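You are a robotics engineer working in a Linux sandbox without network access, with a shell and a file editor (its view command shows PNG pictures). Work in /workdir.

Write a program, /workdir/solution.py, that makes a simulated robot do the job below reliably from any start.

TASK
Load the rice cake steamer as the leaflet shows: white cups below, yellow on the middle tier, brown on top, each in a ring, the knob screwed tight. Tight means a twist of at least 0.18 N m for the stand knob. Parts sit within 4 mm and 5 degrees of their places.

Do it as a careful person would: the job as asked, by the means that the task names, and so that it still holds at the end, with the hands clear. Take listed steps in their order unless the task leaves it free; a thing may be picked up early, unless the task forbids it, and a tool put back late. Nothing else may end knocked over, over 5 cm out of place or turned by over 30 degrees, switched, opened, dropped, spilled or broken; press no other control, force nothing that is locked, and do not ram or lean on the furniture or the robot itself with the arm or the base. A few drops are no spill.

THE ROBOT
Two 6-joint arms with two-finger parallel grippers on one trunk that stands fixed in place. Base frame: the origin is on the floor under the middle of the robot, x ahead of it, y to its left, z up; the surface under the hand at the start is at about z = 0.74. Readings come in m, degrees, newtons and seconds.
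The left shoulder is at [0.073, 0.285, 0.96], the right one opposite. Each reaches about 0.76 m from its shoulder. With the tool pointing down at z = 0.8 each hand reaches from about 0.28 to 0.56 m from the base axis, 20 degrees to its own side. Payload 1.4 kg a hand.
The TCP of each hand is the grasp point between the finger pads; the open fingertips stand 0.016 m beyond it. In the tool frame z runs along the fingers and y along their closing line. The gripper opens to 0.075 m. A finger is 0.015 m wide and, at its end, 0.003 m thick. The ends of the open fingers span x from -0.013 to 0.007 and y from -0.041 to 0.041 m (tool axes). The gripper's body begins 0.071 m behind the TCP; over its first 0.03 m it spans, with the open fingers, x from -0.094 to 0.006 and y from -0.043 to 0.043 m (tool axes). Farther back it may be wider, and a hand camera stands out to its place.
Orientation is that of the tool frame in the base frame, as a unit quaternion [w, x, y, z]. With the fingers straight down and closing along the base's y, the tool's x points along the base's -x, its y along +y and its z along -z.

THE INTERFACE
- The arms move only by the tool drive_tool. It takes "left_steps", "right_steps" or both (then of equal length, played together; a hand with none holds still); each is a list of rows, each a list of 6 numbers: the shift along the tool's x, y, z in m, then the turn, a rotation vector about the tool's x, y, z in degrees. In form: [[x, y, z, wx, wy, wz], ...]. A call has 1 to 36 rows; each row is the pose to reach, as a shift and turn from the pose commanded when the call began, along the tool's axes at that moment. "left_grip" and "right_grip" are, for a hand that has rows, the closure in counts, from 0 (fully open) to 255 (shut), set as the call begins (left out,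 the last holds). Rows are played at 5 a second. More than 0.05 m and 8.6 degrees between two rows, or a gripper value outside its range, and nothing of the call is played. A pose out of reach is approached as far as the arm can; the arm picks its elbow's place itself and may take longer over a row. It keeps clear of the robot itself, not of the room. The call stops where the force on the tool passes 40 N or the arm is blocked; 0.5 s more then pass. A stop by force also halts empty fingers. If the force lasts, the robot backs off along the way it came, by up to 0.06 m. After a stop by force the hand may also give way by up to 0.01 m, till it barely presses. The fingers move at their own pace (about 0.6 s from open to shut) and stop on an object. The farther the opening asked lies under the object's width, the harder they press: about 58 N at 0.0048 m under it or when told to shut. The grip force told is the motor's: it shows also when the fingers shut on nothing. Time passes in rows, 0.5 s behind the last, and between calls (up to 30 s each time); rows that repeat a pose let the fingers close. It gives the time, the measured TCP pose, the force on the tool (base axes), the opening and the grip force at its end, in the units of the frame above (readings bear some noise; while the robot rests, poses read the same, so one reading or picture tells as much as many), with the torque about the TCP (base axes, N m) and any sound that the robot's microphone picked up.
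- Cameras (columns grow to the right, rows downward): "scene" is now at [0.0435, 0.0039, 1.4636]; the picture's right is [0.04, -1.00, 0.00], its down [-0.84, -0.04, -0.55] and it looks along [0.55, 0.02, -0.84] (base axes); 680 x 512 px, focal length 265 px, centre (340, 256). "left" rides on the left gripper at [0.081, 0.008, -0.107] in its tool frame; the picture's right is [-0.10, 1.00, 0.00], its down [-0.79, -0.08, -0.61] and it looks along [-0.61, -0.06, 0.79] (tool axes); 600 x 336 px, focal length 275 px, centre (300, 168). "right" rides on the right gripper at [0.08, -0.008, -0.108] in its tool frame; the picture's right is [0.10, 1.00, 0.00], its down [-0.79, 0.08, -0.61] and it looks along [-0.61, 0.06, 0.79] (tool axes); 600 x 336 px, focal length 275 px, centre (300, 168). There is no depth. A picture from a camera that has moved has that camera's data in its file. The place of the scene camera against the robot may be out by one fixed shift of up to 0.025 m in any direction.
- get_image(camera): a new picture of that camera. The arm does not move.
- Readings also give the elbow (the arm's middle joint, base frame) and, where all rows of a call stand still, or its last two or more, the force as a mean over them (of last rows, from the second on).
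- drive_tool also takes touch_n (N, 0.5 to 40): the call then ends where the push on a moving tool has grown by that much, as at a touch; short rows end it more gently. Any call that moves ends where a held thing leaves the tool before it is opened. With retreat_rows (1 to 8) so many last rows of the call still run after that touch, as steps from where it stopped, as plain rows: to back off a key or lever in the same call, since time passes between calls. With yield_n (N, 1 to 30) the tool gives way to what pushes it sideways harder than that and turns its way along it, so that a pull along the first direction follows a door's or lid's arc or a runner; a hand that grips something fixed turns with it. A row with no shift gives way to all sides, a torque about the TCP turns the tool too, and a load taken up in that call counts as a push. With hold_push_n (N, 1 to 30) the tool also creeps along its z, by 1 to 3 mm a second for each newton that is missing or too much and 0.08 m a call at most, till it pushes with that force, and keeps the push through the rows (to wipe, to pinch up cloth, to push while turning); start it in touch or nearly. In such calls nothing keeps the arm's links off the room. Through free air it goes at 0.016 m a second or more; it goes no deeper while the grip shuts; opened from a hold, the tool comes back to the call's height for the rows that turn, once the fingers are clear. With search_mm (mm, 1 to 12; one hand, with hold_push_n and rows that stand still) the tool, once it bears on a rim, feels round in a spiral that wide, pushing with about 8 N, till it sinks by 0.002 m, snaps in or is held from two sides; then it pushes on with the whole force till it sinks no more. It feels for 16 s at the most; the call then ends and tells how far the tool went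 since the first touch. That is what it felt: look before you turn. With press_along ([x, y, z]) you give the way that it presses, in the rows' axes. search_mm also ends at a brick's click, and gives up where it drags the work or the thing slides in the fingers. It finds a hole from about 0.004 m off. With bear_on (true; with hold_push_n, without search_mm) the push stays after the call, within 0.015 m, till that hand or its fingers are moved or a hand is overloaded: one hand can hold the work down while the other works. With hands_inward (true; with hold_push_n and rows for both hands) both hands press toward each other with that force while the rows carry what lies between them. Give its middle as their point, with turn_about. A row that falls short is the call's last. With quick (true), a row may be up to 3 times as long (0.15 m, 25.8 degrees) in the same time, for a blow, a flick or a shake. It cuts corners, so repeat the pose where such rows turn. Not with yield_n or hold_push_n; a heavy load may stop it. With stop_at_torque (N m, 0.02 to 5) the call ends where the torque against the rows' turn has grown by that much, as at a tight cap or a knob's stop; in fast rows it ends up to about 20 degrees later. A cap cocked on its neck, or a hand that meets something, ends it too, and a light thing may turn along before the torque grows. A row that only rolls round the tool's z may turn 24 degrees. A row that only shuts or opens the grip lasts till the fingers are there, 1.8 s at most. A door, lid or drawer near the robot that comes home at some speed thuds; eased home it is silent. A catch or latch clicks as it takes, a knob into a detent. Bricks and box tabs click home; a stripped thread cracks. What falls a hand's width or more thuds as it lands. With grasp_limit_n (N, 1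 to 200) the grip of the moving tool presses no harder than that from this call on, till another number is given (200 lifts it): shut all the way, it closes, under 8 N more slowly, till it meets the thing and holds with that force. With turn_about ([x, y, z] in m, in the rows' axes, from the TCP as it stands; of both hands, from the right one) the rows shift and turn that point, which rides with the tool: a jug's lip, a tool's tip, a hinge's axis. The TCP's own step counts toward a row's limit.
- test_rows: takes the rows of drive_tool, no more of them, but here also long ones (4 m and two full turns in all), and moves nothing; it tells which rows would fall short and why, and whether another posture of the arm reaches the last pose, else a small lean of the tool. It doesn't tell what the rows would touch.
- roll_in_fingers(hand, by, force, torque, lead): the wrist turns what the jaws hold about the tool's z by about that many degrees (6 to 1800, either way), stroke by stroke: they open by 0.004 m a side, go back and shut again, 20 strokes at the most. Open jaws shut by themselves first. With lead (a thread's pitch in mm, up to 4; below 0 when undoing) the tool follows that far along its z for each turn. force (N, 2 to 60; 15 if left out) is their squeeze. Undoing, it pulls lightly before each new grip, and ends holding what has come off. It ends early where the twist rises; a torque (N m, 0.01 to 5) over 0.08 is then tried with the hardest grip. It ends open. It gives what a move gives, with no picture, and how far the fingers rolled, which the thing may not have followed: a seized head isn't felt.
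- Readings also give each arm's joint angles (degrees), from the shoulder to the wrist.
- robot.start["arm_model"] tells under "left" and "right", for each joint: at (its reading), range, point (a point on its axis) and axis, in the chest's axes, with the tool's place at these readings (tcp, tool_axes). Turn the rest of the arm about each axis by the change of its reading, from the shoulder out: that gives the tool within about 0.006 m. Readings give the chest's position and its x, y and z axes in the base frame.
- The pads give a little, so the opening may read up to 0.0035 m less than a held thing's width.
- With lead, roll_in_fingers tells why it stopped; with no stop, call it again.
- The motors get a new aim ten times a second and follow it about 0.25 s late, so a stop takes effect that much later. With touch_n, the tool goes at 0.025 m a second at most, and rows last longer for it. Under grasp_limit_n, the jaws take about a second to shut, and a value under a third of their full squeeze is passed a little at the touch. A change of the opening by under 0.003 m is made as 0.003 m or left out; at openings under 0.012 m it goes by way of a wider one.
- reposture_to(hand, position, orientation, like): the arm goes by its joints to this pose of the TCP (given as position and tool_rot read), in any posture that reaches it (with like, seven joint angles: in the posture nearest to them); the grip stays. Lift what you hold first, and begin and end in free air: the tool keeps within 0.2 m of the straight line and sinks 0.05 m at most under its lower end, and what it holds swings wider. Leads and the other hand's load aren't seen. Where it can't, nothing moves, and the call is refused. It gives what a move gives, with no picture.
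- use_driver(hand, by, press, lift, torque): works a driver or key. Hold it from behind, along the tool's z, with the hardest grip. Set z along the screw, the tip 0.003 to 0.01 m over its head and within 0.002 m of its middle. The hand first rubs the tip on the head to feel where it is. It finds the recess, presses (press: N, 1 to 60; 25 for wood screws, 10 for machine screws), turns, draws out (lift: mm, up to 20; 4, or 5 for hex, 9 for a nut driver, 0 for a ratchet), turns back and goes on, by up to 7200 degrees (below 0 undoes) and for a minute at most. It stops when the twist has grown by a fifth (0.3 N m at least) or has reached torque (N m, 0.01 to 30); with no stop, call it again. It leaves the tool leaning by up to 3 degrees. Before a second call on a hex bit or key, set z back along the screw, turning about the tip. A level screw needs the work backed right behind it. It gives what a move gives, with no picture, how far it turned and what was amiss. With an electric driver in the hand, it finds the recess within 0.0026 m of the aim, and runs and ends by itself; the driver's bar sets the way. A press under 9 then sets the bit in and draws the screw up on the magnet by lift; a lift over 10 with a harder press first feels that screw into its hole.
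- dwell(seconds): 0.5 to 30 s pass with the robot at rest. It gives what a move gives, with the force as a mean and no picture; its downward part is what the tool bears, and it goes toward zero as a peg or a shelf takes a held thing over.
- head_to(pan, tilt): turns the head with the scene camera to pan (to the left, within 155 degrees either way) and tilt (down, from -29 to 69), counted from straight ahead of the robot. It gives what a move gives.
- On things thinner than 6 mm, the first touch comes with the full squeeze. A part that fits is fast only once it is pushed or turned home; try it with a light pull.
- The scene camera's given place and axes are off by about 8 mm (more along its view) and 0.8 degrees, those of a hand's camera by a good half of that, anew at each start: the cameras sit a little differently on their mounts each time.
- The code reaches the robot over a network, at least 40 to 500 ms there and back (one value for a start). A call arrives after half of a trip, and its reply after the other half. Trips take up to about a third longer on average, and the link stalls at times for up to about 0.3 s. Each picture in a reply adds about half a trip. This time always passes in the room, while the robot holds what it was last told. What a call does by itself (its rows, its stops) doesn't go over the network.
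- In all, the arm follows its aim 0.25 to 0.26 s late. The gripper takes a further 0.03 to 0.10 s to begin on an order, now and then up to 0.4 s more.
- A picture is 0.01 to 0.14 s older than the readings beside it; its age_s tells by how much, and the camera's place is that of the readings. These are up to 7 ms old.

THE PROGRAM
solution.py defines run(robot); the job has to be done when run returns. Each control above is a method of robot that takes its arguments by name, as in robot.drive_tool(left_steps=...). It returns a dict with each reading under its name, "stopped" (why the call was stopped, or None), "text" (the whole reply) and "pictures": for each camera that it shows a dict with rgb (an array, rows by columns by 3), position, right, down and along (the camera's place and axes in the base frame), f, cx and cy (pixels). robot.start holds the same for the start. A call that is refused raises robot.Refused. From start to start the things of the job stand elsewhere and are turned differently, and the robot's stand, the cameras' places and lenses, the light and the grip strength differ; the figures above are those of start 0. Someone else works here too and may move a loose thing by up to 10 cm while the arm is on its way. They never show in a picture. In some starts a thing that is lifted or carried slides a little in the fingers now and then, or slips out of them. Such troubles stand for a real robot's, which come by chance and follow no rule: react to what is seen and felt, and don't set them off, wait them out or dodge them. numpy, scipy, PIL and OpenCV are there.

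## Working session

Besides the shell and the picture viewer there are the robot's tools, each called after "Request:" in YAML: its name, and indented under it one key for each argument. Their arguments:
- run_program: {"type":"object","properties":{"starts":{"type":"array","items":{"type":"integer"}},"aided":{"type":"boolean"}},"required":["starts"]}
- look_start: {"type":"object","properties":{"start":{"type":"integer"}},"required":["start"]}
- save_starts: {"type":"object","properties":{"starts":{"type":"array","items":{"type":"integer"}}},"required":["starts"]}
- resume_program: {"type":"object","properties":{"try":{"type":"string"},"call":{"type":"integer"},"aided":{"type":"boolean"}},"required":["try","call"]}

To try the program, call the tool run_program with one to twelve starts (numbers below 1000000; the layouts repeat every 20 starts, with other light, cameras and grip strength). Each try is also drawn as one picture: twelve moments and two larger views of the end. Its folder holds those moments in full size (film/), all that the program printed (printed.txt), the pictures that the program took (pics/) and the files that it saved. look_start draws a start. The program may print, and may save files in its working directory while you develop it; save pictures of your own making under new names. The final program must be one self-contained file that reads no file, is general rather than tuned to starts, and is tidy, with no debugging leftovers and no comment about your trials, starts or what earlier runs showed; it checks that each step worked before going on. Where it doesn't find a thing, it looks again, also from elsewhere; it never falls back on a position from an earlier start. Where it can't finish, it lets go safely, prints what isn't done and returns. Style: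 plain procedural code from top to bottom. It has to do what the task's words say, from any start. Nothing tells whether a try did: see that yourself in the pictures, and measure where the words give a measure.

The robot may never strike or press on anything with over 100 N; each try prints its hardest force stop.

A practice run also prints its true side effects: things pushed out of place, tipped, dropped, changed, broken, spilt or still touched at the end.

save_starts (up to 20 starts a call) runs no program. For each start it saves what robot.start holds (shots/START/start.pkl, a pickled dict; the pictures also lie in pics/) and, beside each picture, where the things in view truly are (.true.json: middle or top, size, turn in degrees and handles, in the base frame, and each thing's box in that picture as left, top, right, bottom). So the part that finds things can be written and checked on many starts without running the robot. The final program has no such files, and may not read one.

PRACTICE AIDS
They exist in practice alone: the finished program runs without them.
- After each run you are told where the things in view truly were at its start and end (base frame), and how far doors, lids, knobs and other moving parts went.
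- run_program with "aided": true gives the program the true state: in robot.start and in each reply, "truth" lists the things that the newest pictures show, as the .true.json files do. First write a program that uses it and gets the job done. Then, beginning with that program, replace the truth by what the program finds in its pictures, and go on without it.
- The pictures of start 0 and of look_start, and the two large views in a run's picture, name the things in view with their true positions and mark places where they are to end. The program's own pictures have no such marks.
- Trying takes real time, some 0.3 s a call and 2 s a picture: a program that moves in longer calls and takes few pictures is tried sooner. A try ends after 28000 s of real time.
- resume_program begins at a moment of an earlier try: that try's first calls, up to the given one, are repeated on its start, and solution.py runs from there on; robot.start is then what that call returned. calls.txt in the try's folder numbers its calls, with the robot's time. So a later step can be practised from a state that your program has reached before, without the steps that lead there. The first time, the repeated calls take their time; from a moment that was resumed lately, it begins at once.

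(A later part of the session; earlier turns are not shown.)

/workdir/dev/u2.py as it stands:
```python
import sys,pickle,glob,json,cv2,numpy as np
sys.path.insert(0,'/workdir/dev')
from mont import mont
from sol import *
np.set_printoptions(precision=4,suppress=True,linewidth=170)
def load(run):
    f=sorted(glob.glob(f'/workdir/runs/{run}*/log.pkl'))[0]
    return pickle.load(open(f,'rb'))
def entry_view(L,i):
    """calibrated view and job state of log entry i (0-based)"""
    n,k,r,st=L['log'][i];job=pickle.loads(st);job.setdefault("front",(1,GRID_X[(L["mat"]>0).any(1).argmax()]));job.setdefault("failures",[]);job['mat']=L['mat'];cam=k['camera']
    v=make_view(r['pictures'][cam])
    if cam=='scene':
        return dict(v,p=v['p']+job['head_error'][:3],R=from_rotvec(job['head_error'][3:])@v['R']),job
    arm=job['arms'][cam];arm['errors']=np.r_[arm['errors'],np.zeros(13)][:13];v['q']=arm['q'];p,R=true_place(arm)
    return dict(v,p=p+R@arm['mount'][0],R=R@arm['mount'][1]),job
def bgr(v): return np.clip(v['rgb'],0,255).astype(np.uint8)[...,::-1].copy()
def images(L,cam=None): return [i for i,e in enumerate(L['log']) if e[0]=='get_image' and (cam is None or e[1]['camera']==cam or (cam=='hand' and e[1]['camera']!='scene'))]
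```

Request:
run_program:
  starts: [81,82,83,87,90,60,70,78,80,115,106,117]
  aided: true

```text
start 81: the program ran to its end; ended at 1789 s after 917 calls; force stops 1, the hardest at 40 N; side effects: none; picture: runs/036_start81/film.png
truly, at the start (base frame, m): steamer stand middle [0.534, 0.192, 0.829], turned -2.0 degrees; white batter cup middle [0.34, -0.09, 0.764], turned 8.0 degrees; white batter cup middle [0.365, 0.046, 0.764], turned 32.0 degrees; white batter cup middle [0.604, -0.035, 0.764], turned 171.0 degrees; white batter cup middle [0.642, -0.144, 0.764], turned 18.0 degrees; steamer tier middle [0.559, 0.404, 0.771], turned -69.0 degrees; yellow batter cup middle [0.427, -0.208, 0.764], turned -5.0 degrees; yellow batter cup middle [0.496, -0.183, 0.764], turned 91.0 degrees; yellow batter cup middle [0.509, -0.033, 0.764], turned 171.0 degrees; yellow batter cup middle [0.495, -0.103, 0.764], turned 91.0 degrees; steamer tier middle [0.406, 0.535, 0.771], turned -49.0 degrees; brown batter cup middle [0.342, -0.184, 0.764], turned 18.0 degrees; brown batter cup middle [0.363, 0.167, 0.764], turned 152.0 degrees; brown batter cup middle [0.561, 0.059, 0.764], turned -44.0 degrees; brown batter cup middle [0.398, -0.025, 0.764], turned 91.0 degrees; stand knob middle [0.375, 0.311, 0.762], turned 157.0 degrees
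truly, at the end (base frame, m): steamer stand middle [0.536, 0.193, 0.829], turned -2.0 degrees; white batter cup middle [0.496, 0.158, 0.785], turned 3.0 degrees; steamer tier middle [0.535, 0.193, 0.831], turned -93.0 degrees; yellow batter cup middle [0.496, 0.16, 0.827], turned -22.0 degrees; steamer tier middle [0.535, 0.193, 0.873], turned -93.0 degrees; brown batter cup middle [0.569, 0.155, 0.869], turned 31.0 degrees; brown batter cup middle [0.495, 0.159, 0.869], turned 165.0 degrees; brown batter cup middle [0.5, 0.233, 0.869], turned -60.0 degrees; brown batter cup middle [0.572, 0.228, 0.869], turned 142.0 degrees; stand knob middle [0.536, 0.193, 0.906], turned 116.0 degrees
The steamer is loaded and its knob is tight.

start 82: the program ran to its end; ended at 293 s after 131 calls; force stops 0; side effects: none; picture: runs/036_start82/film.png
truly, at the start (base frame, m): steamer stand middle [0.365, 0.053, 0.829], turned -90.0 degrees; white batter cup middle [0.232, -0.249, 0.764], turned -62.0 degrees; white batter cup middle [0.224, 0.08, 0.764], turned -98.0 degrees; white batter cup middle [0.44, -0.172, 0.764], turned 90.0 degrees; white batter cup middle [0.446, -0.275, 0.764], turned -169.0 degrees; steamer tier middle [0.42, 0.253, 0.771], turned -70.0 degrees; yellow batter cup middle [0.472, -0.363, 0.764], turned -91.0 degrees; yellow batter cup middle [0.345, -0.332, 0.764], turned 90.0 degrees; yellow batter cup middle [0.344, -0.404, 0.754], turned 22.0 degrees; yellow batter cup middle [0.348, -0.228, 0.764], turned 132.0 degrees; steamer tier middle [0.27, 0.388, 0.771], turned -50.0 degrees; brown batter cup middle [0.213, -0.367, 0.764], turned -13.0 degrees; brown batter cup middle [0.316, -0.118, 0.764], turned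 178.0 degrees; brown batter cup middle [0.47, -0.093, 0.764], turned 175.0 degrees; brown batter cup middle [0.21, -0.167, 0.764], turned -144.0 degrees; stand knob middle [0.236, 0.182, 0.762], turned -102.0 degrees
truly, at the end (base frame, m): steamer stand middle [0.365, 0.053, 0.829], turned -90.0 degrees; white batter cup middle [0.217, -0.213, 0.771], turned -73.0 degrees; white batter cup middle [0.327, 0.017, 0.785], turned -144.0 degrees; white batter cup middle [0.402, 0.016, 0.785], turned 70.0 degrees; white batter cup middle [0.328, 0.088, 0.785], turned -77.0 degrees; steamer tier middle [0.42, 0.253, 0.771], turned -70.0 degrees; yellow batter cup middle [0.472, -0.363, 0.764], turned -91.0 degrees; yellow batter cup middle [0.345, -0.332, 0.764], turned 90.0 degrees; yellow batter cup middle [0.344, -0.404, 0.754], turned 22.0 degrees; yellow batter cup middle [0.348, -0.228, 0.764], turned 132.0 degrees; steamer tier middle [0.27, 0.388, 0.771], turned -50.0 degrees; brown batter cup middle [0.213, -0.367, 0.764], turned -13.0 degrees; brown batter cup middle [0.316, -0.118, 0.764], turned 178.0 degrees; brown batter cup middle [0.47, -0.093, 0.764], turned 175.0 degrees; brown batter cup middle [0.21, -0.167, 0.764], turned -144.0 degrees; stand knob middle [0.236, 0.182, 0.762], turned -102.0 degrees
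Not done: the white cups, the middle tier, the yellow cups, the top tier, the brown cups, the knob

start 83: the program ran to its end; ended at 1604 s after 743 calls; force stops 0; side effects: none; picture: runs/036_start83/film.png
truly, at the start (base frame, m): steamer stand middle [0.515, 0.053, 0.829], turned -90.0 degrees; white batter cup middle [0.4, -0.252, 0.764], turned 90.0 degrees; white batter cup middle [0.374, -0.036, 0.764], turned -165.0 degrees; white batter cup middle [0.59, -0.172, 0.764], turned 90.0 degrees; white batter cup middle [0.59, -0.252, 0.764], turned 90.0 degrees; steamer tier middle [0.57, 0.253, 0.771], turned -70.0 degrees; yellow batter cup middle [0.565, -0.342, 0.764], turned -155.0 degrees; yellow batter cup middle [0.49, -0.316, 0.764], turned -174.0 degrees; yellow batter cup middle [0.495, -0.172, 0.764], turned 90.0 degrees; yellow batter cup middle [0.482, -0.246, 0.764], turned -65.0 degrees; steamer tier middle [0.432, 0.486, 0.771], turned 22.0 degrees; brown batter cup middle [0.405, -0.36, 0.764], turned 78.0 degrees; brown batter cup middle [0.495, -0.092, 0.764], turned 90.0 degrees; brown batter cup middle [0.588, -0.08, 0.764], turned -99.0 degrees; brown batter cup middle [0.385, -0.177, 0.764], turned -26.0 degrees; stand knob middle [0.335, 0.23, 0.762], turned -168.0 degrees
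truly, at the end (base frame, m): steamer stand middle [0.515, 0.053, 0.829], turned -90.0 degrees; white batter cup middle [0.552, 0.018, 0.785], turned -141.0 degrees; white batter cup middle [0.478, 0.017, 0.785], turned 129.0 degrees; steamer tier middle [0.514, 0.053, 0.831], turned -86.0 degrees; yellow batter cup middle [0.481, 0.015, 0.827], turned 100.0 degrees; yellow batter cup middle [0.554, 0.02, 0.827], turned -54.0 degrees; steamer tier middle [0.515, 0.054, 0.873], turned -86.0 degrees; brown batter cup middle [0.481, 0.014, 0.869], turned 126.0 degrees; brown batter cup middle [0.553, 0.021, 0.869], turned 4.0 degrees; brown batter cup middle [0.475, 0.087, 0.869], turned -161.0 degrees; brown batter cup middle [0.346, -0.125, 0.764], turned 85.0 degrees; stand knob middle [0.335, 0.23, 0.762], turned -168.0 degrees
Not done: the brown cups, the knob

start 87: the program ran to its end; ended at 1187 s after 611 calls; force stops 0; side effects: none; picture: runs/036_start87/film.png
truly, at the start (base frame, m): steamer stand middle [0.418, 0.158, 0.829], turned -90.0 degrees; white batter cup middle [0.302, -0.147, 0.764], turned 90.0 degrees; white batter cup middle [0.256, 0.081, 0.764], turned -1.0 degrees; white batter cup middle [0.492, -0.068, 0.764], turned 90.0 degrees; white batter cup middle [0.492, -0.148, 0.764], turned 90.0 degrees; steamer tier middle [0.474, 0.357, 0.771], turned -70.0 degrees; yellow batter cup middle [0.474, -0.236, 0.764], turned -161.0 degrees; yellow batter cup middle [0.397, -0.227, 0.764], turned 90.0 degrees; yellow batter cup middle [0.397, -0.067, 0.764], turned 90.0 degrees; yellow batter cup middle [0.397, -0.147, 0.764], turned 90.0 degrees; steamer tier middle [0.324, 0.493, 0.771], turned -50.0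 degrees; brown batter cup middle [0.276, -0.219, 0.764], turned -139.0 degrees; brown batter cup middle [0.255, 0.162, 0.764], turned 141.0 degrees; brown batter cup middle [0.492, 0.012, 0.764], turned 90.0 degrees; brown batter cup middle [0.283, -0.075, 0.764], turned -5.0 degrees; stand knob middle [0.256, 0.332, 0.762], turned -179.0 degrees
truly, at the end (base frame, m): steamer stand middle [0.418, 0.157, 0.829], turned -90.0 degrees; steamer tier middle [0.418, 0.157, 0.873], turned -96.0 degrees; yellow batter cup middle [0.378, 0.125, 0.827], turned 65.0 degrees; steamer tier middle [0.418, 0.157, 0.831], turned 175.0 degrees; brown batter cup middle [0.451, 0.115, 0.869], turned -119.0 degrees; brown batter cup middle [0.387, 0.197, 0.869], turned 168.0 degrees; brown batter cup middle [0.459, 0.188, 0.869], turned 100.0 degrees; brown batter cup middle [0.378, 0.123, 0.869], turned 70.0 degrees; stand knob middle [0.418, 0.157, 0.906], turned 60.0 degrees; green napkin middle [0.588, -0.413, 0.763], its own corners [[0.603, -0.417, 0.741], [0.621, -0.31, 0.741], [0.556, -0.345, 0.754], [0.571, -0.533, 0.741]], 23% lying open
The steamer is loaded and its knob is tight.

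start 90: the program ran to its end; ended at 1879 s after 935 calls; force stops 0; side effects: none; picture: runs/036_start90/film.png
truly, at the start (base frame, m): steamer stand middle [0.468, 0.062, 0.829], turned -90.0 degrees; white batter cup middle [0.323, -0.234, 0.764], turned -136.0 degrees; white batter cup middle [0.322, -0.046, 0.764], turned -31.0 degrees; white batter cup middle [0.542, -0.163, 0.764], turned 90.0 degrees; white batter cup middle [0.552, -0.25, 0.764], turned -142.0 degrees; steamer tier middle [0.524, 0.262, 0.771], turned -70.0 degrees; yellow batter cup middle [0.541, -0.323, 0.764], turned 90.0 degrees; yellow batter cup middle [0.431, -0.317, 0.764], turned 0.0 degrees; yellow batter cup middle [0.447, -0.163, 0.764], turned 90.0 degrees; yellow batter cup middle [0.466, -0.228, 0.764], turned -16.0 degrees; steamer tier middle [0.375, 0.398, 0.771], turned -50.0 degrees; brown batter cup middle [0.351, -0.322, 0.764], turned 90.0 degrees; brown batter cup middle [0.296, -0.145, 0.764], turned 143.0 degrees; brown batter cup middle [0.632, -0.282, 0.759], turned 108.0 degrees; brown batter cup middle [0.435, -0.431, 0.754], turned -5.0 degrees; stand knob middle [0.304, 0.125, 0.762], turned -64.0 degrees
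truly, at the end (base frame, m): steamer stand middle [0.468, 0.062, 0.829], turned -90.0 degrees; white batter cup middle [0.503, 0.026, 0.785], turned -3.0 degrees; white batter cup middle [0.431, 0.024, 0.785], turned -129.0 degrees; steamer tier middle [0.468, 0.062, 0.831], turned -99.0 degrees; yellow batter cup middle [0.425, 0.031, 0.827], turned 134.0 degrees; yellow batter cup middle [0.499, 0.02, 0.827], turned 62.0 degrees; steamer tier middle [0.467, 0.063, 0.873], turned -99.0 degrees; brown batter cup middle [0.424, 0.032, 0.869], turned 138.0 degrees; brown batter cup middle [0.497, 0.021, 0.869], turned 174.0 degrees; brown batter cup middle [0.436, 0.105, 0.869], turned 29.0 degrees; brown batter cup middle [0.508, 0.092, 0.869], turned 55.0 degrees; stand knob middle [0.372, 0.185, 0.764], turned -61.0 degrees
Not done: the knob

start 60: the program ran to its end; ended at 1194 s after 605 calls; force stops 0; side effects: none; picture: runs/036_start60/film.png
truly, at the start (base frame, m): steamer stand middle [0.515, -0.004, 0.829], turned -89.0 degrees; white batter cup middle [0.414, -0.317, 0.764], turned -163.0 degrees; white batter cup middle [0.489, -0.157, 0.764], turned 21.0 degrees; white batter cup middle [0.594, -0.228, 0.764], turned 91.0 degrees; white batter cup middle [0.596, -0.308, 0.764], turned 91.0 degrees; steamer tier middle [0.566, 0.197, 0.771], turned -69.0 degrees; yellow batter cup middle [0.598, -0.416, 0.764], turned -60.0 degrees; yellow batter cup middle [0.514, -0.413, 0.764], turned 53.0 degrees; yellow batter cup middle [0.517, -0.233, 0.764], turned 30.0 degrees; yellow batter cup middle [0.501, -0.31, 0.764], turned 91.0 degrees; steamer tier middle [0.419, 0.411, 0.771], turned -5.0 degrees; brown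 batter cup middle [0.365, -0.408, 0.764], turned 99.0 degrees; brown batter cup middle [0.37, 0.029, 0.764], turned 85.0 degrees; brown batter cup middle [0.593, -0.148, 0.764], turned 91.0 degrees; brown batter cup middle [0.37, -0.235, 0.764], turned -164.0 degrees; stand knob middle [0.351, -0.075, 0.762], turned 66.0 degrees
truly, at the end (base frame, m): steamer stand middle [0.515, -0.004, 0.829], turned -89.0 degrees; white batter cup middle [0.551, -0.04, 0.785], turned 175.0 degrees; white batter cup middle [0.476, 0.031, 0.785], turned -140.0 degrees; white batter cup middle [0.478, -0.041, 0.785], turned 146.0 degrees; white batter cup middle [0.612, 0.078, 0.77], turned -38.0 degrees; steamer tier middle [0.562, 0.184, 0.771], turned -63.0 degrees; yellow batter cup middle [0.598, -0.416, 0.764], turned -60.0 degrees; yellow batter cup middle [0.514, -0.414, 0.764], turned 53.0 degrees; yellow batter cup middle [0.513, -0.235, 0.764], turned 33.0 degrees; yellow batter cup middle [0.501, -0.31, 0.764], turned 91.0 degrees; steamer tier middle [0.419, 0.411, 0.771], turned -5.0 degrees; brown batter cup middle [0.365, -0.409, 0.764], turned 99.0 degrees; brown batter cup middle [0.37, 0.029, 0.764], turned 85.0 degrees; brown batter cup middle [0.596, -0.315, 0.764], turned 92.0 degrees; brown batter cup middle [0.37, -0.235, 0.764], turned -164.0 degrees; stand knob middle [0.351, -0.075, 0.762], turned 66.0 degrees
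Not done: the white cups, the middle tier, the yellow cups, the top tier, the brown cups, the knob

start 70: the program ran to its end; ended at 967 s after 496 calls; force stops 0; side effects: none; picture: runs/036_start70/film.png
truly, at the start (base frame, m): steamer stand middle [0.468, 0.062, 0.829], turned -90.0 degrees; white batter cup middle [0.323, -0.234, 0.764], turned -136.0 degrees; white batter cup middle [0.322, -0.046, 0.764], turned -31.0 degrees; white batter cup middle [0.542, -0.163, 0.764], turned 90.0 degrees; white batter cup middle [0.552, -0.25, 0.764], turned -142.0 degrees; steamer tier middle [0.524, 0.262, 0.771], turned -70.0 degrees; yellow batter cup middle [0.541, -0.323, 0.764], turned 90.0 degrees; yellow batter cup middle [0.431, -0.317, 0.764], turned 0.0 degrees; yellow batter cup middle [0.447, -0.163, 0.764], turned 90.0 degrees; yellow batter cup middle [0.466, -0.228, 0.764], turned -16.0 degrees; steamer tier middle [0.375, 0.398, 0.771], turned -50.0 degrees; brown batter cup middle [0.351, -0.322, 0.764], turned 90.0 degrees; brown batter cup middle [0.296, -0.145, 0.764], turned 143.0 degrees; brown batter cup middle [0.632, -0.282, 0.759], turned 108.0 degrees; brown batter cup middle [0.435, -0.431, 0.754], turned -5.0 degrees; stand knob middle [0.304, 0.125, 0.762], turned -64.0 degrees
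truly, at the end (base frame, m): steamer stand middle [0.468, 0.062, 0.829], turned -90.0 degrees; white batter cup middle [0.503, 0.026, 0.785], turned 133.0 degrees; white batter cup middle [0.43, 0.026, 0.785], turned -67.0 degrees; steamer tier middle [0.468, 0.062, 0.831], turned -91.0 degrees; yellow batter cup middle [0.503, 0.025, 0.827], turned -171.0 degrees; yellow batter cup middle [0.429, 0.026, 0.827], turned 44.0 degrees; steamer tier middle [0.468, 0.062, 0.873], turned -91.0 degrees; brown batter cup middle [0.429, 0.027, 0.869], turned 136.0 degrees; brown batter cup middle [0.505, 0.099, 0.869], turned -150.0 degrees; brown batter cup middle [0.431, 0.101, 0.869], turned 104.0 degrees; brown batter cup middle [0.504, 0.024, 0.869], turned 104.0 degrees; stand knob middle [0.494, 0.063, 0.887], turned -135.0 degrees
Not done: the knob

start 78: the program ran to its end; ended at 1316 s after 706 calls; force stops 0; side effects: none; picture: runs/036_start78/film.png
truly, at the start (base frame, m): steamer stand middle [0.465, 0.053, 0.829], turned -90.0 degrees; white batter cup middle [0.297, -0.253, 0.764], turned 20.0 degrees; white batter cup middle [0.329, -0.069, 0.764], turned 74.0 degrees; white batter cup middle [0.54, -0.172, 0.764], turned 90.0 degrees; white batter cup middle [0.55, -0.259, 0.764], turned 121.0 degrees; steamer tier middle [0.52, 0.253, 0.771], turned -70.0 degrees; yellow batter cup middle [0.378, -0.363, 0.764], turned 81.0 degrees; yellow batter cup middle [0.462, -0.365, 0.764], turned 151.0 degrees; yellow batter cup middle [0.445, -0.172, 0.764], turned 90.0 degrees; yellow batter cup middle [0.476, -0.261, 0.764], turned -9.0 degrees; steamer tier middle [0.37, 0.388, 0.771], turned -50.0 degrees; brown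 batter cup middle [0.304, -0.345, 0.764], turned 158.0 degrees; brown batter cup middle [0.454, -0.102, 0.764], turned -142.0 degrees; brown batter cup middle [0.549, -0.081, 0.764], turned -93.0 degrees; brown batter cup middle [0.316, -0.163, 0.764], turned -16.0 degrees; stand knob middle [0.282, 0.119, 0.762], turned 113.0 degrees
truly, at the end (base frame, m): steamer stand middle [0.465, 0.053, 0.829], turned -90.0 degrees; white batter cup middle [0.5, 0.017, 0.785], turned 103.0 degrees; white batter cup middle [0.427, 0.017, 0.785], turned 116.0 degrees; steamer tier middle [0.465, 0.054, 0.831], turned -90.0 degrees; yellow batter cup middle [0.5, 0.017, 0.827], turned -105.0 degrees; yellow batter cup middle [0.427, 0.017, 0.827], turned 26.0 degrees; steamer tier middle [0.464, 0.054, 0.873], turned -91.0 degrees; brown batter cup middle [0.5, 0.018, 0.869], turned -58.0 degrees; brown batter cup middle [0.425, 0.018, 0.869], turned -106.0 degrees; brown batter cup middle [0.429, 0.093, 0.869], turned -121.0 degrees; brown batter cup middle [0.501, 0.09, 0.869], turned 47.0 degrees; stand knob middle [0.465, 0.053, 0.906], turned 109.0 degrees
The steamer is loaded and its knob is tight.

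start 80: the program ran to its end; ended at 978 s after 492 calls; force stops 0; side effects: none; picture: runs/036_start80/film.png
truly, at the start (base frame, m): steamer stand middle [0.515, -0.005, 0.829], turned -89.0 degrees; white batter cup middle [0.414, -0.318, 0.764], turned -163.0 degrees; white batter cup middle [0.489, -0.157, 0.764], turned 21.0 degrees; white batter cup middle [0.594, -0.228, 0.764], turned 91.0 degrees; white batter cup middle [0.596, -0.308, 0.764], turned 91.0 degrees; steamer tier middle [0.566, 0.197, 0.771], turned -69.0 degrees; yellow batter cup middle [0.598, -0.416, 0.764], turned -60.0 degrees; yellow batter cup middle [0.514, -0.414, 0.764], turned 53.0 degrees; yellow batter cup middle [0.517, -0.234, 0.764], turned 30.0 degrees; yellow batter cup middle [0.501, -0.31, 0.764], turned 91.0 degrees; steamer tier middle [0.42, 0.411, 0.771], turned -5.0 degrees; brown batter cup middle [0.365, -0.409, 0.764], turned 99.0 degrees; brown batter cup middle [0.37, 0.029, 0.764], turned 85.0 degrees; brown batter cup middle [0.593, -0.148, 0.764], turned 91.0 degrees; brown batter cup middle [0.37, -0.235, 0.764], turned -164.0 degrees; stand knob middle [0.351, -0.075, 0.762], turned 66.0 degrees
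truly, at the end (base frame, m): steamer stand middle [0.515, -0.005, 0.829], turned -89.0 degrees; white batter cup middle [0.551, -0.04, 0.785], turned 175.0 degrees; white batter cup middle [0.477, 0.031, 0.785], turned -139.0 degrees; white batter cup middle [0.477, -0.042, 0.785], turned 131.0 degrees; steamer tier middle [0.514, -0.004, 0.873], turned -89.0 degrees; yellow batter cup middle [0.477, 0.03, 0.827], turned -54.0 degrees; yellow batter cup middle [0.477, -0.043, 0.827], turned 53.0 degrees; yellow batter cup middle [0.55, -0.04, 0.827], turned -83.0 degrees; steamer tier middle [0.514, -0.004, 0.831], turned 2.0 degrees; brown batter cup middle [0.477, -0.043, 0.869], turned 151.0 degrees; brown batter cup middle [0.475, 0.032, 0.869], turned 87.0 degrees; brown batter cup middle [0.549, 0.033, 0.869], turned 117.0 degrees; brown batter cup middle [0.553, -0.04, 0.869], turned -138.0 degrees; stand knob middle [0.539, -0.004, 0.869], turned 22.0 degrees
Not done: the knob

start 115: the program ran to its end; ended at 1358 s after 694 calls; force stops 0; side effects: none; picture: runs/036_start115/film.png
truly, at the start (base frame, m): steamer stand middle [0.507, 0.059, 0.829], turned -88.0 degrees; white batter cup middle [0.402, -0.249, 0.764], turned 92.0 degrees; white batter cup middle [0.35, 0.083, 0.764], turned 174.0 degrees; white batter cup middle [0.589, -0.163, 0.764], turned 92.0 degrees; white batter cup middle [0.592, -0.243, 0.764], turned 92.0 degrees; steamer tier middle [0.556, 0.261, 0.771], turned -68.0 degrees; yellow batter cup middle [0.577, -0.33, 0.764], turned -144.0 degrees; yellow batter cup middle [0.5, -0.326, 0.764], turned 92.0 degrees; yellow batter cup middle [0.494, -0.166, 0.764], turned 92.0 degrees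; yellow batter cup middle [0.484, -0.263, 0.764], turned -93.0 degrees; steamer tier middle [0.402, 0.391, 0.771], turned -48.0 degrees; brown batter cup middle [0.405, -0.329, 0.764], turned 92.0 degrees; brown batter cup middle [0.518, -0.091, 0.764], turned 23.0 degrees; brown batter cup middle [0.679, -0.271, 0.76], turned 123.0 degrees; brown batter cup middle [0.399, -0.169, 0.764], turned 92.0 degrees; stand knob middle [0.378, 0.183, 0.762], turned 1.0 degrees
truly, at the end (base frame, m): steamer stand middle [0.505, 0.061, 0.829], turned -88.0 degrees; white batter cup middle [0.468, 0.024, 0.785], turned 135.0 degrees; white batter cup middle [0.544, 0.025, 0.785], turned 145.0 degrees; steamer tier middle [0.505, 0.061, 0.831], turned -13.0 degrees; yellow batter cup middle [0.463, 0.038, 0.833], turned -24.0 degrees; yellow batter cup middle [0.478, 0.104, 0.827], turned -25.0 degrees; yellow batter cup middle [0.698, -0.085, 0.754], turned -38.0 degrees; yellow batter cup middle [0.55, 0.088, 0.827], turned 150.0 degrees; steamer tier middle [0.402, 0.391, 0.771], turned -48.0 degrees; brown batter cup middle [0.405, -0.329, 0.764], turned 92.0 degrees; brown batter cup middle [0.518, -0.091, 0.764], turned 23.0 degrees; brown batter cup middle [0.68, -0.271, 0.76], turned 123.0 degrees; brown batter cup middle [0.4, -0.169, 0.764], turned 92.0 degrees; stand knob middle [0.378, 0.183, 0.762], turned 1.0 degrees
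Not done: the yellow cups, the top tier, the brown cups, the knob

start 106: the program ran to its end; ended at 1224 s after 552 calls; force stops 0; side effects: none; picture: runs/036_start106/film.png
truly, at the start (base frame, m): steamer stand middle [0.558, 0.195, 0.829], turned -89.0 degrees; white batter cup middle [0.365, -0.102, 0.764], turned -8.0 degrees; white batter cup middle [0.342, 0.149, 0.764], turned 39.0 degrees; white batter cup middle [0.576, -0.018, 0.764], turned 90.0 degrees; white batter cup middle [0.576, -0.098, 0.764], turned 90.0 degrees; steamer tier middle [0.555, 0.407, 0.771], turned -70.0 degrees; yellow batter cup middle [0.629, -0.19, 0.764], turned -142.0 degrees; yellow batter cup middle [0.463, -0.201, 0.764], turned 177.0 degrees; yellow batter cup middle [0.454, -0.271, 0.754], turned 82.0 degrees; yellow batter cup middle [0.5, -0.132, 0.764], turned 178.0 degrees; steamer tier middle [0.405, 0.542, 0.771], turned -50.0 degrees; brown batter cup middle [0.353, -0.169, 0.764], turned -11.0 degrees; brown batter cup middle [0.43, 0.057, 0.764], turned -156.0 degrees; brown batter cup middle [0.636, 0.047, 0.764], turned 100.0 degrees; brown batter cup middle [0.39, -0.034, 0.764], turned -168.0 degrees; stand knob middle [0.336, 0.216, 0.762], turned 36.0 degrees
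truly, at the end (base frame, m): steamer stand middle [0.557, 0.195, 0.829], turned -89.0 degrees; white batter cup middle [0.595, 0.158, 0.785], turned 38.0 degrees; white batter cup middle [0.52, 0.159, 0.785], turned 138.0 degrees; steamer tier middle [0.557, 0.196, 0.831], turned -88.0 degrees; yellow batter cup middle [0.596, 0.16, 0.827], turned 127.0 degrees; yellow batter cup middle [0.522, 0.158, 0.827], turned -132.0 degrees; steamer tier middle [0.557, 0.196, 0.873], turned -88.0 degrees; brown batter cup middle [0.596, 0.161, 0.869], turned 3.0 degrees; brown batter cup middle [0.521, 0.159, 0.869], turned -111.0 degrees; brown batter cup middle [0.636, 0.047, 0.764], turned 100.0 degrees; brown batter cup middle [0.593, 0.233, 0.869], turned -108.0 degrees; stand knob middle [0.336, 0.216, 0.762], turned 36.0 degrees
Not done: the brown cups, the knob

start 117: the program ran to its end; ended at 730 s after 353 calls; force stops 0; side effects: none; picture: runs/036_start117/film.png
truly, at the start (base frame, m): steamer stand middle [0.515, 0.103, 0.829], turned -90.0 degrees; white batter cup middle [0.395, -0.225, 0.764], turned -67.0 degrees; white batter cup middle [0.367, 0.17, 0.764], turned -31.0 degrees; white batter cup middle [0.59, -0.122, 0.764], turned 90.0 degrees; white batter cup middle [0.59, -0.202, 0.764], turned 90.0 degrees; steamer tier middle [0.57, 0.303, 0.771], turned -70.0 degrees; yellow batter cup middle [0.582, -0.312, 0.764], turned -61.0 degrees; yellow batter cup middle [0.495, -0.282, 0.764], turned 90.0 degrees; yellow batter cup middle [0.495, -0.122, 0.764], turned 90.0 degrees; yellow batter cup middle [0.495, -0.202, 0.764], turned 90.0 degrees; steamer tier middle [0.42, 0.438, 0.771], turned -50.0 degrees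; brown batter cup middle [0.346, -0.314, 0.764], turned -78.0 degrees; brown batter cup middle [0.363, -0.048, 0.764], turned 28.0 degrees; brown batter cup middle [0.662, -0.065, 0.764], turned -91.0 degrees; brown batter cup middle [0.368, -0.136, 0.764], turned -98.0 degrees; stand knob middle [0.367, 0.269, 0.762], turned -113.0 degrees
truly, at the end (base frame, m): steamer stand middle [0.515, 0.103, 0.829], turned -90.0 degrees; white batter cup middle [0.551, 0.067, 0.785], turned -58.0 degrees; white batter cup middle [0.478, 0.066, 0.785], turned 113.0 degrees; steamer tier middle [0.57, 0.303, 0.771], turned -70.0 degrees; yellow batter cup middle [0.549, 0.065, 0.827], turned -61.0 degrees; yellow batter cup middle [0.403, 0.059, 0.771], turned -173.0 degrees; yellow batter cup middle [0.479, 0.142, 0.827], turned 98.0 degrees; yellow batter cup middle [0.475, 0.067, 0.827], turned 118.0 degrees; steamer tier middle [0.515, 0.103, 0.831], turned 88.0 degrees; brown batter cup middle [0.346, -0.314, 0.764], turned -78.0 degrees; brown batter cup middle [0.363, -0.048, 0.764], turned 28.0 degrees; brown batter cup middle [0.662, -0.065, 0.764], turned -91.0 degrees; brown batter cup middle [0.368, -0.136, 0.764], turned -98.0 degrees; stand knob middle [0.367, 0.269, 0.762], turned -113.0 degrees
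Not done: the yellow cups, the top tier, the brown cups, the knob
```

```bash
cd /workdir; for s in 82 60 117; do echo "=== $s"; grep -v 'trim True\|sink\|see_top True\|check_ring True\|see_again  True' runs/036_start$s/debug.txt | cut -c1-190 | tail -42; done
```

```text
=== 82
  [41] survey True n=15 missing [] (2.7s)
  [41] plan_move right white [ 0.445 -0.274  0.778] take [4. 5.] leave [93.  5.] ring 1 (0.5s)
  [53] see_again held True 0.69 [-0.1  1.   2.1] lean 3.3
  [63] plan_move right white [ 0.44  -0.175  0.777] take [18.  5.] leave [-2.  5.] ring 3 (0.4s)
  [76] see_again held True 0.49 [-0.1  0.1  0.6] lean 1.0
  [86] plan_move left white [0.224 0.079 0.778] take [-46. -10.] leave [-92. -10.] ring 2 (0.3s)
  [100] see_again held True 0.60 [-0.1 -0.  -0.1] lean 0.6
  [109] check_ring None 0.55 [-0.8  0.7 -2.3] lean 2.2 (0.1s)
  [112] plan_move right white [ 0.232 -0.25   0.778] take [31. -5.] leave [73. -5.] ring None (0.2s)
  [122] drive_tool stopped in row 8 (right hand): the held thing left the tool; the commanded pose is now the measured one ['stopped in row 8 (right hand): the held thing left the tool; the 
  [122] straight False off [ 1.2 -0.4  1.3] room 28.2 (0.0s)
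  [122] take FAILED (1.3s)
  [125] notice fresh [(None, array([0.234, 0.182]))] missing ['white'] (2.5s)
  [128] find_fallen 0.53 [ 0.216 -0.214  0.769] dir 119 lean 75 (0.8s)
  [128] survey True n=12 missing [] (4.9s)
  [128] any_grip left [ 0.21  -0.202  0.773] lean 75 -> [-55.   9. -13.] -0.30 (0.0s)
  [128] any_grip right [ 0.21  -0.202  0.773] lean 75 -> [-61. -15.  -7.] -0.04 (0.0s)
  [128] any_grip left [ 0.21  -0.202  0.773] lean 75 -> [-55.   9. -13.] -0.30 (0.0s)
  [128] any_grip right [ 0.21  -0.202  0.773] lean 75 -> [-60. -11. -13.] -0.03 (0.0s)
  [128] any_grip left [ 0.208 -0.168  0.778] lean 0 -> [-120.   50.   -0.] -0.99 (0.0s)
  [128] any_grip right [ 0.208 -0.168  0.778] lean 0 -> [ 66. -30.   0.] -0.71 (0.0s)
  [128] plan_move None (0.0s)
  [130] notice fresh [(None, array([0.235, 0.182]))] missing ['brown'] (2.6s)
  [130] survey True n=12 missing [] (2.7s)
  [130] any_grip left [ 0.21  -0.202  0.773] lean 75 -> [-55.   9. -13.] -0.30 (0.0s)
  [130] any_grip right [ 0.21  -0.202  0.773] lean 75 -> [-61. -15.  -7.] -0.04 (0.0s)
  [130] any_grip left [ 0.21  -0.202  0.773] lean 75 -> [-55.   9. -13.] -0.30 (0.0s)
  [130] any_grip right [ 0.21  -0.202  0.773] lean 75 -> [-60. -11. -13.] -0.03 (0.0s)
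  [130] any_grip left [ 0.208 -0.168  0.778] lean 0 -> [-120.   50.   -0.] -0.99 (0.0s)
  [130] any_grip right [ 0.208 -0.168  0.778] lean 0 -> [ 66. -30.   0.] -0.71 (0.0s)
  [130] plan_move None (0.0s)
  [131] notice fresh [(None, array([0.234, 0.182]))] missing ['brown'] (2.7s)
  [131] survey True n=12 missing [] (2.8s)
  [131] any_grip left [ 0.21  -0.202  0.773] lean 75 -> [-55.   9. -13.] -0.30 (0.0s)
  [131] any_grip right [ 0.21  -0.202  0.773] lean 75 -> [-61. -15.  -7.] -0.04 (0.0s)
  [131] any_grip left [ 0.21  -0.202  0.773] lean 75 -> [-55.   9. -13.] -0.30 (0.0s)
  [131] any_grip right [ 0.21  -0.202  0.773] lean 75 -> [-60. -11. -13.] -0.03 (0.0s)
  [131] any_grip left [ 0.208 -0.168  0.778] lean 0 -> [-120.   50.   -0.] -0.99 (0.0s)
  [131] any_grip right [ 0.208 -0.168  0.778] lean 0 -> [ 66. -30.   0.] -0.71 (0.0s)
  [131] plan_move None (0.0s)
  [131] fill_rings False (20.7s)
Not done: the white cups, the middle tier, the yellow cups, the top tier, the brown cups, the knob
=== 60
  [540] survey True n=12 missing [] (2.5s)
  [540] plan_move left white [0.433 0.207 0.778] take [-44.  40.] leave [-96.  40.] ring 0 (0.1s)
  [545] straight True off [ 2.5  7.2 -3.1] room 34.1 (0.0s)
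  [546] straight True off [ 2.9  9.2 -3.1] room 32.9 (0.0s)
  [557] see_again held True 0.43 [0.2 0.7 1.8] lean 7.9
  [558] straight True off [ 4.   8.7 -4.6] room 9.7 (0.0s)
  [561] trim False n=3 from [6.1 7.9] z 5.9 to [-16.  -17.1]
  [564] see_again held True 0.46 [-0.  -2.2  0.6] lean 8.5
  [565] straight True off [ 4.8 11.6 -6.7] room 6.1 (0.0s)
  [573] see_again held True 0.52 [-0.9 -4.9 -2.2] lean 5.8
  [574] straight True off [ 5.9 11.8 -4.6] room 5.6 (0.0s)
  [578] straight True off [2.2 1.4 7.1] room -13.2 (0.0s)
  [578] put_in_ring FAILED (0.5s)
  [581] straight True off [ 3.3 10.8 -6.3] room 59.7 (0.0s)
  [584] set_down [0.624 0.072 0.75 ] [-7. 35.  0.] lean 21
  [584] plan_move left white [0.63  0.093 0.778] take [-20.  30.] leave [24. 30.] ring 0 (0.0s)
  [588] straight True off [ 5.6 10.6 -0.7] room 15.5 (0.0s)
  [592] see_again  False 0.18 [-1.6 -5.5 -1.5] lean 0.3
  [593] take FAILED (1.2s)
  [596] notice fresh [(None, array([ 0.352, -0.074]))] missing [] (2.5s)
  [596] survey True n=12 missing [] (2.6s)
  [596] plan_move left white [0.608 0.076 0.778] take [ 8. 30.] leave [24. 30.] ring 0 (0.0s)
  [600] see_again  False 0.21 [11.6 -0.  -0.3] lean 1.4
  [600] find_fallen 0.58 [0.617 0.08  0.768] dir -112 lean 80 (0.8s)
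  [600] take FAILED (1.4s)
  [603] notice fresh [(None, array([ 0.352, -0.074]))] missing [] (2.4s)
  [603] survey True n=12 missing [] (2.5s)
  [603] any_grip left [0.612 0.067 0.77 ] lean 80 -> [ 64. -30. -12.] -0.66 (0.0s)
  [603] any_grip right [0.612 0.067 0.77 ] lean 80 -> [ 64. -30. -12.] -0.66 (0.0s)
  [603] plan_move None (0.0s)
  [604] notice fresh [(None, array([ 0.351, -0.074]))] missing [] (2.5s)
  [604] survey True n=12 missing [] (2.6s)
  [604] any_grip left [0.612 0.067 0.77 ] lean 80 -> [ 64. -30. -12.] -0.66 (0.0s)
  [604] any_grip right [0.612 0.067 0.77 ] lean 80 -> [ 64. -30. -12.] -0.66 (0.0s)
  [604] plan_move None (0.0s)
  [605] notice fresh [(None, array([ 0.352, -0.074]))] missing [] (2.5s)
  [605] survey True n=12 missing [] (2.5s)
  [605] any_grip left [0.612 0.067 0.77 ] lean 80 -> [ 64. -30. -12.] -0.66 (0.0s)
  [605] any_grip right [0.612 0.067 0.77 ] lean 80 -> [ 64. -30. -12.] -0.66 (0.0s)
  [605] plan_move None (0.0s)
  [605] fill_rings False (98.2s)
Not done: the white cups, the middle tier, the yellow cups, the top tier, the brown cups, the knob
=== 117
  [337] drive_tool None ['stops so far: 1']
  [338] dwell None ['stops so far: 1']
  [339] see_again held True 0.46 [ 0.6 -0.8 -1.1] lean 3.5
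  [340] drive_tool None ['stops so far: 1']
  [340] straight True off [-6.3 -2.6 -3.2] room 32.5 (0.0s)
  [341] drive_tool None ['stops so far: 1']
  [342] drive_tool None ['stops so far: 1']
  [343] drive_tool None ['stops so far: 1']
  [344] drive_tool None ['stops so far: 1']
  [345] drive_tool None ['stops so far: 1']
  [346] drive_tool None ['stops so far: 1']
  [347] dwell None ['stops so far: 1']
  [348] dwell None ['stops so far: 1']
  [349] any_grip left [0.399 0.072 0.773] lean 80 -> [-64. -14.  13.] -0.09 (0.0s)
  [349] any_grip right [0.399 0.072 0.773] lean 80 -> [-64. -14.  13.] -0.09 (0.0s)
  [349] any_grip left [0.399 0.072 0.773] lean 80 -> [-64. -14.  13.] -0.09 (0.0s)
  [349] any_grip right [0.399 0.072 0.773] lean 80 -> [-64. -14.  13.] -0.09 (0.0s)
  [349] any_grip left [ 0.361 -0.049  0.778] lean 0 -> [-48.   5.  -0.] 0.99 (0.0s)
  [349] any_grip right [ 0.361 -0.049  0.778] lean 0 -> [42.  5.  0.] 0.99 (0.1s)
  [349] plan_move None (0.0s)
  [350] drive_tool None ['stops so far: 1']
  [351] drive_tool None ['stops so far: 1']
  [352] notice fresh [(None, array([0.367, 0.27 ]))] missing ['brown'] (2.8s)
  [352] survey True n=7 missing [] (3.1s)
  [352] any_grip left [0.399 0.072 0.773] lean 80 -> [-64. -14.  13.] -0.08 (0.0s)
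  [352] any_grip right [0.399 0.072 0.773] lean 80 -> [-64. -14.  13.] -0.08 (0.0s)
  [352] any_grip left [0.399 0.072 0.773] lean 80 -> [-64. -14.  13.] -0.08 (0.0s)
  [352] any_grip right [0.399 0.072 0.773] lean 80 -> [-64. -14.  13.] -0.08 (0.0s)
  [352] any_grip left [ 0.362 -0.048  0.778] lean 0 -> [-48.   5.  -0.] 0.99 (0.0s)
  [352] any_grip right [ 0.362 -0.048  0.778] lean 0 -> [42.  5. -0.] 0.99 (0.0s)
  [352] plan_move None (0.0s)
  [353] notice fresh [(None, array([0.367, 0.27 ]))] missing ['brown'] (2.7s)
  [353] survey True n=7 missing [] (2.8s)
  [353] any_grip left [0.399 0.072 0.773] lean 80 -> [-64. -14.  13.] -0.08 (0.0s)
  [353] any_grip right [0.399 0.072 0.773] lean 80 -> [-64. -14.  13.] -0.08 (0.0s)
  [353] any_grip left [0.399 0.072 0.773] lean 80 -> [-64. -14.  13.] -0.08 (0.0s)
  [353] any_grip right [0.399 0.072 0.773] lean 80 -> [-64. -14.  13.] -0.08 (0.0s)
  [353] any_grip left [ 0.362 -0.048  0.778] lean 0 -> [-48.   5.  -0.] 0.99 (0.0s)
  [353] any_grip right [ 0.362 -0.048  0.778] lean 0 -> [42.  5. -0.] 0.99 (0.1s)
  [353] plan_move None (0.0s)
  [353] fill_rings False (25.0s)
Not done: the yellow cups, the top tier, the brown cups, the knob
```

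```bash
cd /workdir; for r in 035 036; do echo $r; cat runs/${r}_*/debug.txt | grep 'see_again held' | awk '{l=$NF; n++; if(l>3)a++; if(l>6)b++; if(l>11)c++} END{print n,a,b,c}'; grep -c 'held thing left' runs/${r}_*/debug.txt | tr '\n' ' '; echo; done; cd dev; cat t57.py; python3 t57.py
```

```text
035
384 31 15 8
runs/035_start115/debug.txt:0 runs/035_start135/debug.txt:0 runs/035_start80/debug.txt:0 runs/035_start81/debug.txt:1 runs/035_start82/debug.txt:1 runs/035_start83/debug.txt:1 runs/035_start84/debug.txt:0 runs/035_start85/debug.txt:0 runs/035_start86/debug.txt:0 runs/035_start87/debug.txt:1 runs/035_start90/debug.txt:1 runs/035_start95/debug.txt:0 
036
224 56 38 17
runs/036_start106/debug.txt:0 runs/036_start115/debug.txt:0 runs/036_start117/debug.txt:1 runs/036_start60/debug.txt:1 runs/036_start70/debug.txt:0 runs/036_start78/debug.txt:2 runs/036_start80/debug.txt:0 runs/036_start81/debug.txt:3 runs/036_start82/debug.txt:1 runs/036_start83/debug.txt:2 runs/036_start87/debug.txt:0 runs/036_start90/debug.txt:0 
from u2 import *
import re
for d in sorted(glob.glob('/workdir/runs/03[45]*')):
    txt=open(d+'/debug.txt').read()
    offs=[[float(x) for x in m.split()] for m in re.findall(r'straight True off \[([^\]]*)\]',txt)]
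    L=pickle.load(open(d+'/log.pkl','rb'));job=pickle.loads(L['end'])
    z=np.array(offs).reshape(-1,3)[:,2]
    print(d[-11:],len(z),'low %d high %d'%((z<-5).sum(),(z>5).sum()),' '.join('%s %s %s'%(h[0],job['arms'][h]['lag'][0].round(1),job['arms'][h]['lag'][1].round(1)) for h in HANDS))
034_start68 30 low 24 high 4 l [-0.4 -1.2 -1.1 -0.8 -0.5 -0.5] [0.5 1.4 0.7 0.5 0.8 0.8] r [-0.6 -0.9 -0.9 -0.4 -0.6 -0.8] [0.5 1.  0.6 0.5 0.7 0.6]
034_start69 5 low 5 high 0 l [-0.5 -1.1 -1.2 -0.6 -0.8 -0.6] [0.4 1.1 0.7 0.6 0.9 0.9] r [-0.6 -1.3 -0.7 -0.7 -0.7 -0.5] [0.6 1.3 0.8 0.5 0.8 0.6]
034_start70 31 low 26 high 2 l [-0.5 -1.1 -1.3 -0.6 -0.7 -0.6] [0.4 1.2 0.6 0.7 0.4 0.9] r [-0.6 -0.9 -1.2 -0.8 -0.8 -0.6] [0.6 1.6 0.6 0.6 0.8 0.6]
034_start71 9 low 8 high 0 l [-0.4 -1.1 -1.  -0.5 -0.7 -0.6] [0.4 1.  0.6 0.6 0.7 0.5] r [-0.3 -0.9 -1.2 -0.7 -0.6 -0.5] [0.3 1.2 0.6 0.8 0.8 0.6]
034_start72 20 low 20 high 0 l [-0.6 -1.1 -0.6 -0.8 -0.8 -0.7] [0.5 1.1 0.7 0.4 0.9 0.7] r [-0.6 -1.  -0.8 -0.7 -0.6 -0.6] [0.5 1.2 0.9 0.4 0.7 0.7]
034_start73 32 low 30 high 2 l [-0.3 -1.  -1.1 -0.7 -0.6 -0.7] [0.4 1.1 0.5 0.6 0.7 0.8] r [-0.3 -1.  -1.1 -0.7 -0.9 -0.7] [0.5 0.8 0.6 0.8 0.8 0.6]
034_start74 34 low 24 high 7 l [-0.4 -1.2 -1.3 -0.8 -0.5 -0.8] [0.4 1.5 0.6 0.6 0.6 0.7] r [-0.5 -1.4 -1.  -0.7 -0.8 -0.7] [0.6 1.  0.7 0.8 0.8 0.7]
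034_start75 55 low 50 high 5 l [-0.4 -1.  -1.1 -0.4 -0.7 -0.5] [0.4 1.5 0.4 0.7 0.6 0.7] r [-0.2 -1.1 -1.  -0.6 -0.7 -0.7] [0.5 1.4 0.6 0.6 0.8 0.5]
034_start76 57 low 46 high 11 l [-0.2 -0.8 -0.5 -0.8 -0.7 -0.8] [0.6 1.  0.7 0.5 0.8 0.8] r [-0.6 -0.7 -1.  -0.9 -0.7 -0.7] [0.4 1.4 0.6 0.7 0.8 0.7]
034_start77 33 low 29 high 1 l [-0.7 -1.2 -0.7 -0.5 -0.6 -0.7] [0.4 1.3 0.7 0.7 0.8 0.7] r [-0.5 -0.8 -1.2 -0.9 -0.7 -0.7] [0.4 1.5 0.5 0.9 0.8 0.7]
034_start78 27 low 17 high 2 l [-0.4 -1.2 -0.9 -0.9 -0.9 -0.5] [0.9 1.9 0.9 0.7 0.7 0.7] r [-0.4 -1.  -0.7 -0.9 -0.7 -0.6] [0.5 1.2 0.8 0.5 0.8 0.7]
034_start79 40 low 34 high 3 l [-0.3 -1.  -1.2 -0.8 -0.7 -0.7] [0.5 1.5 0.6 0.9 0.7 0.8] r [-0.5 -0.8 -0.9 -1.1 -0.7 -0.7] [0.3 1.2 0.7 0.6 0.9 0.6]
35_start115 44 low 39 high 4 l [-0.6 -1.4 -1.  -0.8 -0.6 -0.5] [0.4 1.5 0.8 0.6 0.7 0.8] r [-0.7 -1.  -0.7 -0.8 -0.7 -0.6] [0.4 1.1 0.8 0.3 0.8 0.7]
35_start135 53 low 47 high 4 l [-0.4 -1.1 -1.7 -0.8 -0.7 -0.6] [0.5 1.8 0.8 1.  0.9 0.8] r [-0.5 -0.8 -0.9 -0.7 -0.7 -0.6] [0.4 1.2 0.6 0.6 0.8 0.6]
035_start80 70 low 64 high 4 l [-0.2 -0.8 -1.  -1.  -0.8 -0.6] [0.5 1.5 0.6 0.6 0.9 0.6] r [-0.4 -1.  -1.1 -0.7 -0.8 -0.5] [0.4 1.2 0.7 0.3 0.7 0.7]
035_start81 18 low 11 high 4 l [-0.5 -0.9 -1.  -0.7 -0.8 -0.6] [0.6 1.2 0.7 0.6 0.7 0.5] r [-0.8 -1.2 -1.1 -0.6 -1.1 -0.6] [0.4 1.1 1.  0.8 0.7 0.7]
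035_start82 10 low 9 high 0 l [-0.5 -1.  -1.3 -0.4 -1.  -0.7] [0.6 1.3 0.5 0.8 0.9 0.8] r [-0.7 -1.  -0.7 -0.5 -0.9 -0.5] [0.5 1.1 0.6 0.5 0.8 0.7]
035_start83 40 low 27 high 9 l [-0.5 -1.  -1.5 -0.8 -0.6 -0.7] [0.5 1.8 0.5 1.  0.7 0.8] r [-0.3 -1.6 -1.1 -0.9 -0.8 -0.7] [0.5 1.2 1.1 0.6 0.6 0.7]
035_start84 14 low 13 high 0 l [-0.5 -1.  -0.8 -0.6 -0.8 -0.8] [0.5 0.9 0.8 0.6 0.7 0.8] r [-0.5 -1.1 -1.  -0.5 -0.8 -0.8] [0.3 1.1 0.5 0.6 0.8 0.8]
035_start85 31 low 30 high 0 l [-0.7 -1.1 -0.8 -0.4 -0.7 -0.5] [0.7 1.  0.7 0.5 0.9 0.8] r [-0.5 -1.1 -0.9 -0.5 -0.8 -0.7] [0.5 1.4 0.6 0.5 0.8 0.6]
035_start86 43 low 36 high 6 l [-0.6 -1.1 -1.4 -0.7 -0.8 -0.7] [0.7 1.5 0.6 0.7 1.  0.8] r [-0.6 -0.9 -0.9 -0.6 -0.8 -0.4] [0.4 1.4 0.7 0.4 0.8 0.7]
035_start87 22 low 17 high 0 l [-0.4 -1.2 -1.2 -0.6 -0.7 -0.7] [0.5 1.2 0.7 0.7 0.8 0.8] r [-0.4 -1.3 -0.9 -0.5 -0.8 -0.5] [0.5 1.  0.8 0.9 0.8 0.6]
035_start90 40 low 34 high 3 l [-0.7 -1.3 -1.  -0.8 -0.8 -0.6] [0.5 1.2 0.9 0.5 0.7 0.7] r [-0.5 -0.9 -1.2 -0.8 -0.7 -0.5] [0.5 1.5 0.7 0.6 0.9 0.6]
035_start95 42 low 37 high 4 l [-0.4 -1.1 -1.2 -0.4 -0.8 -0.6] [0.6 1.6 0.6 0.7 0.8 0.7] r [-0.4 -0.7 -1.2 -0.7 -0.7 -0.5] [0.4 1.6 0.7 0.6 0.9 0.7]
```

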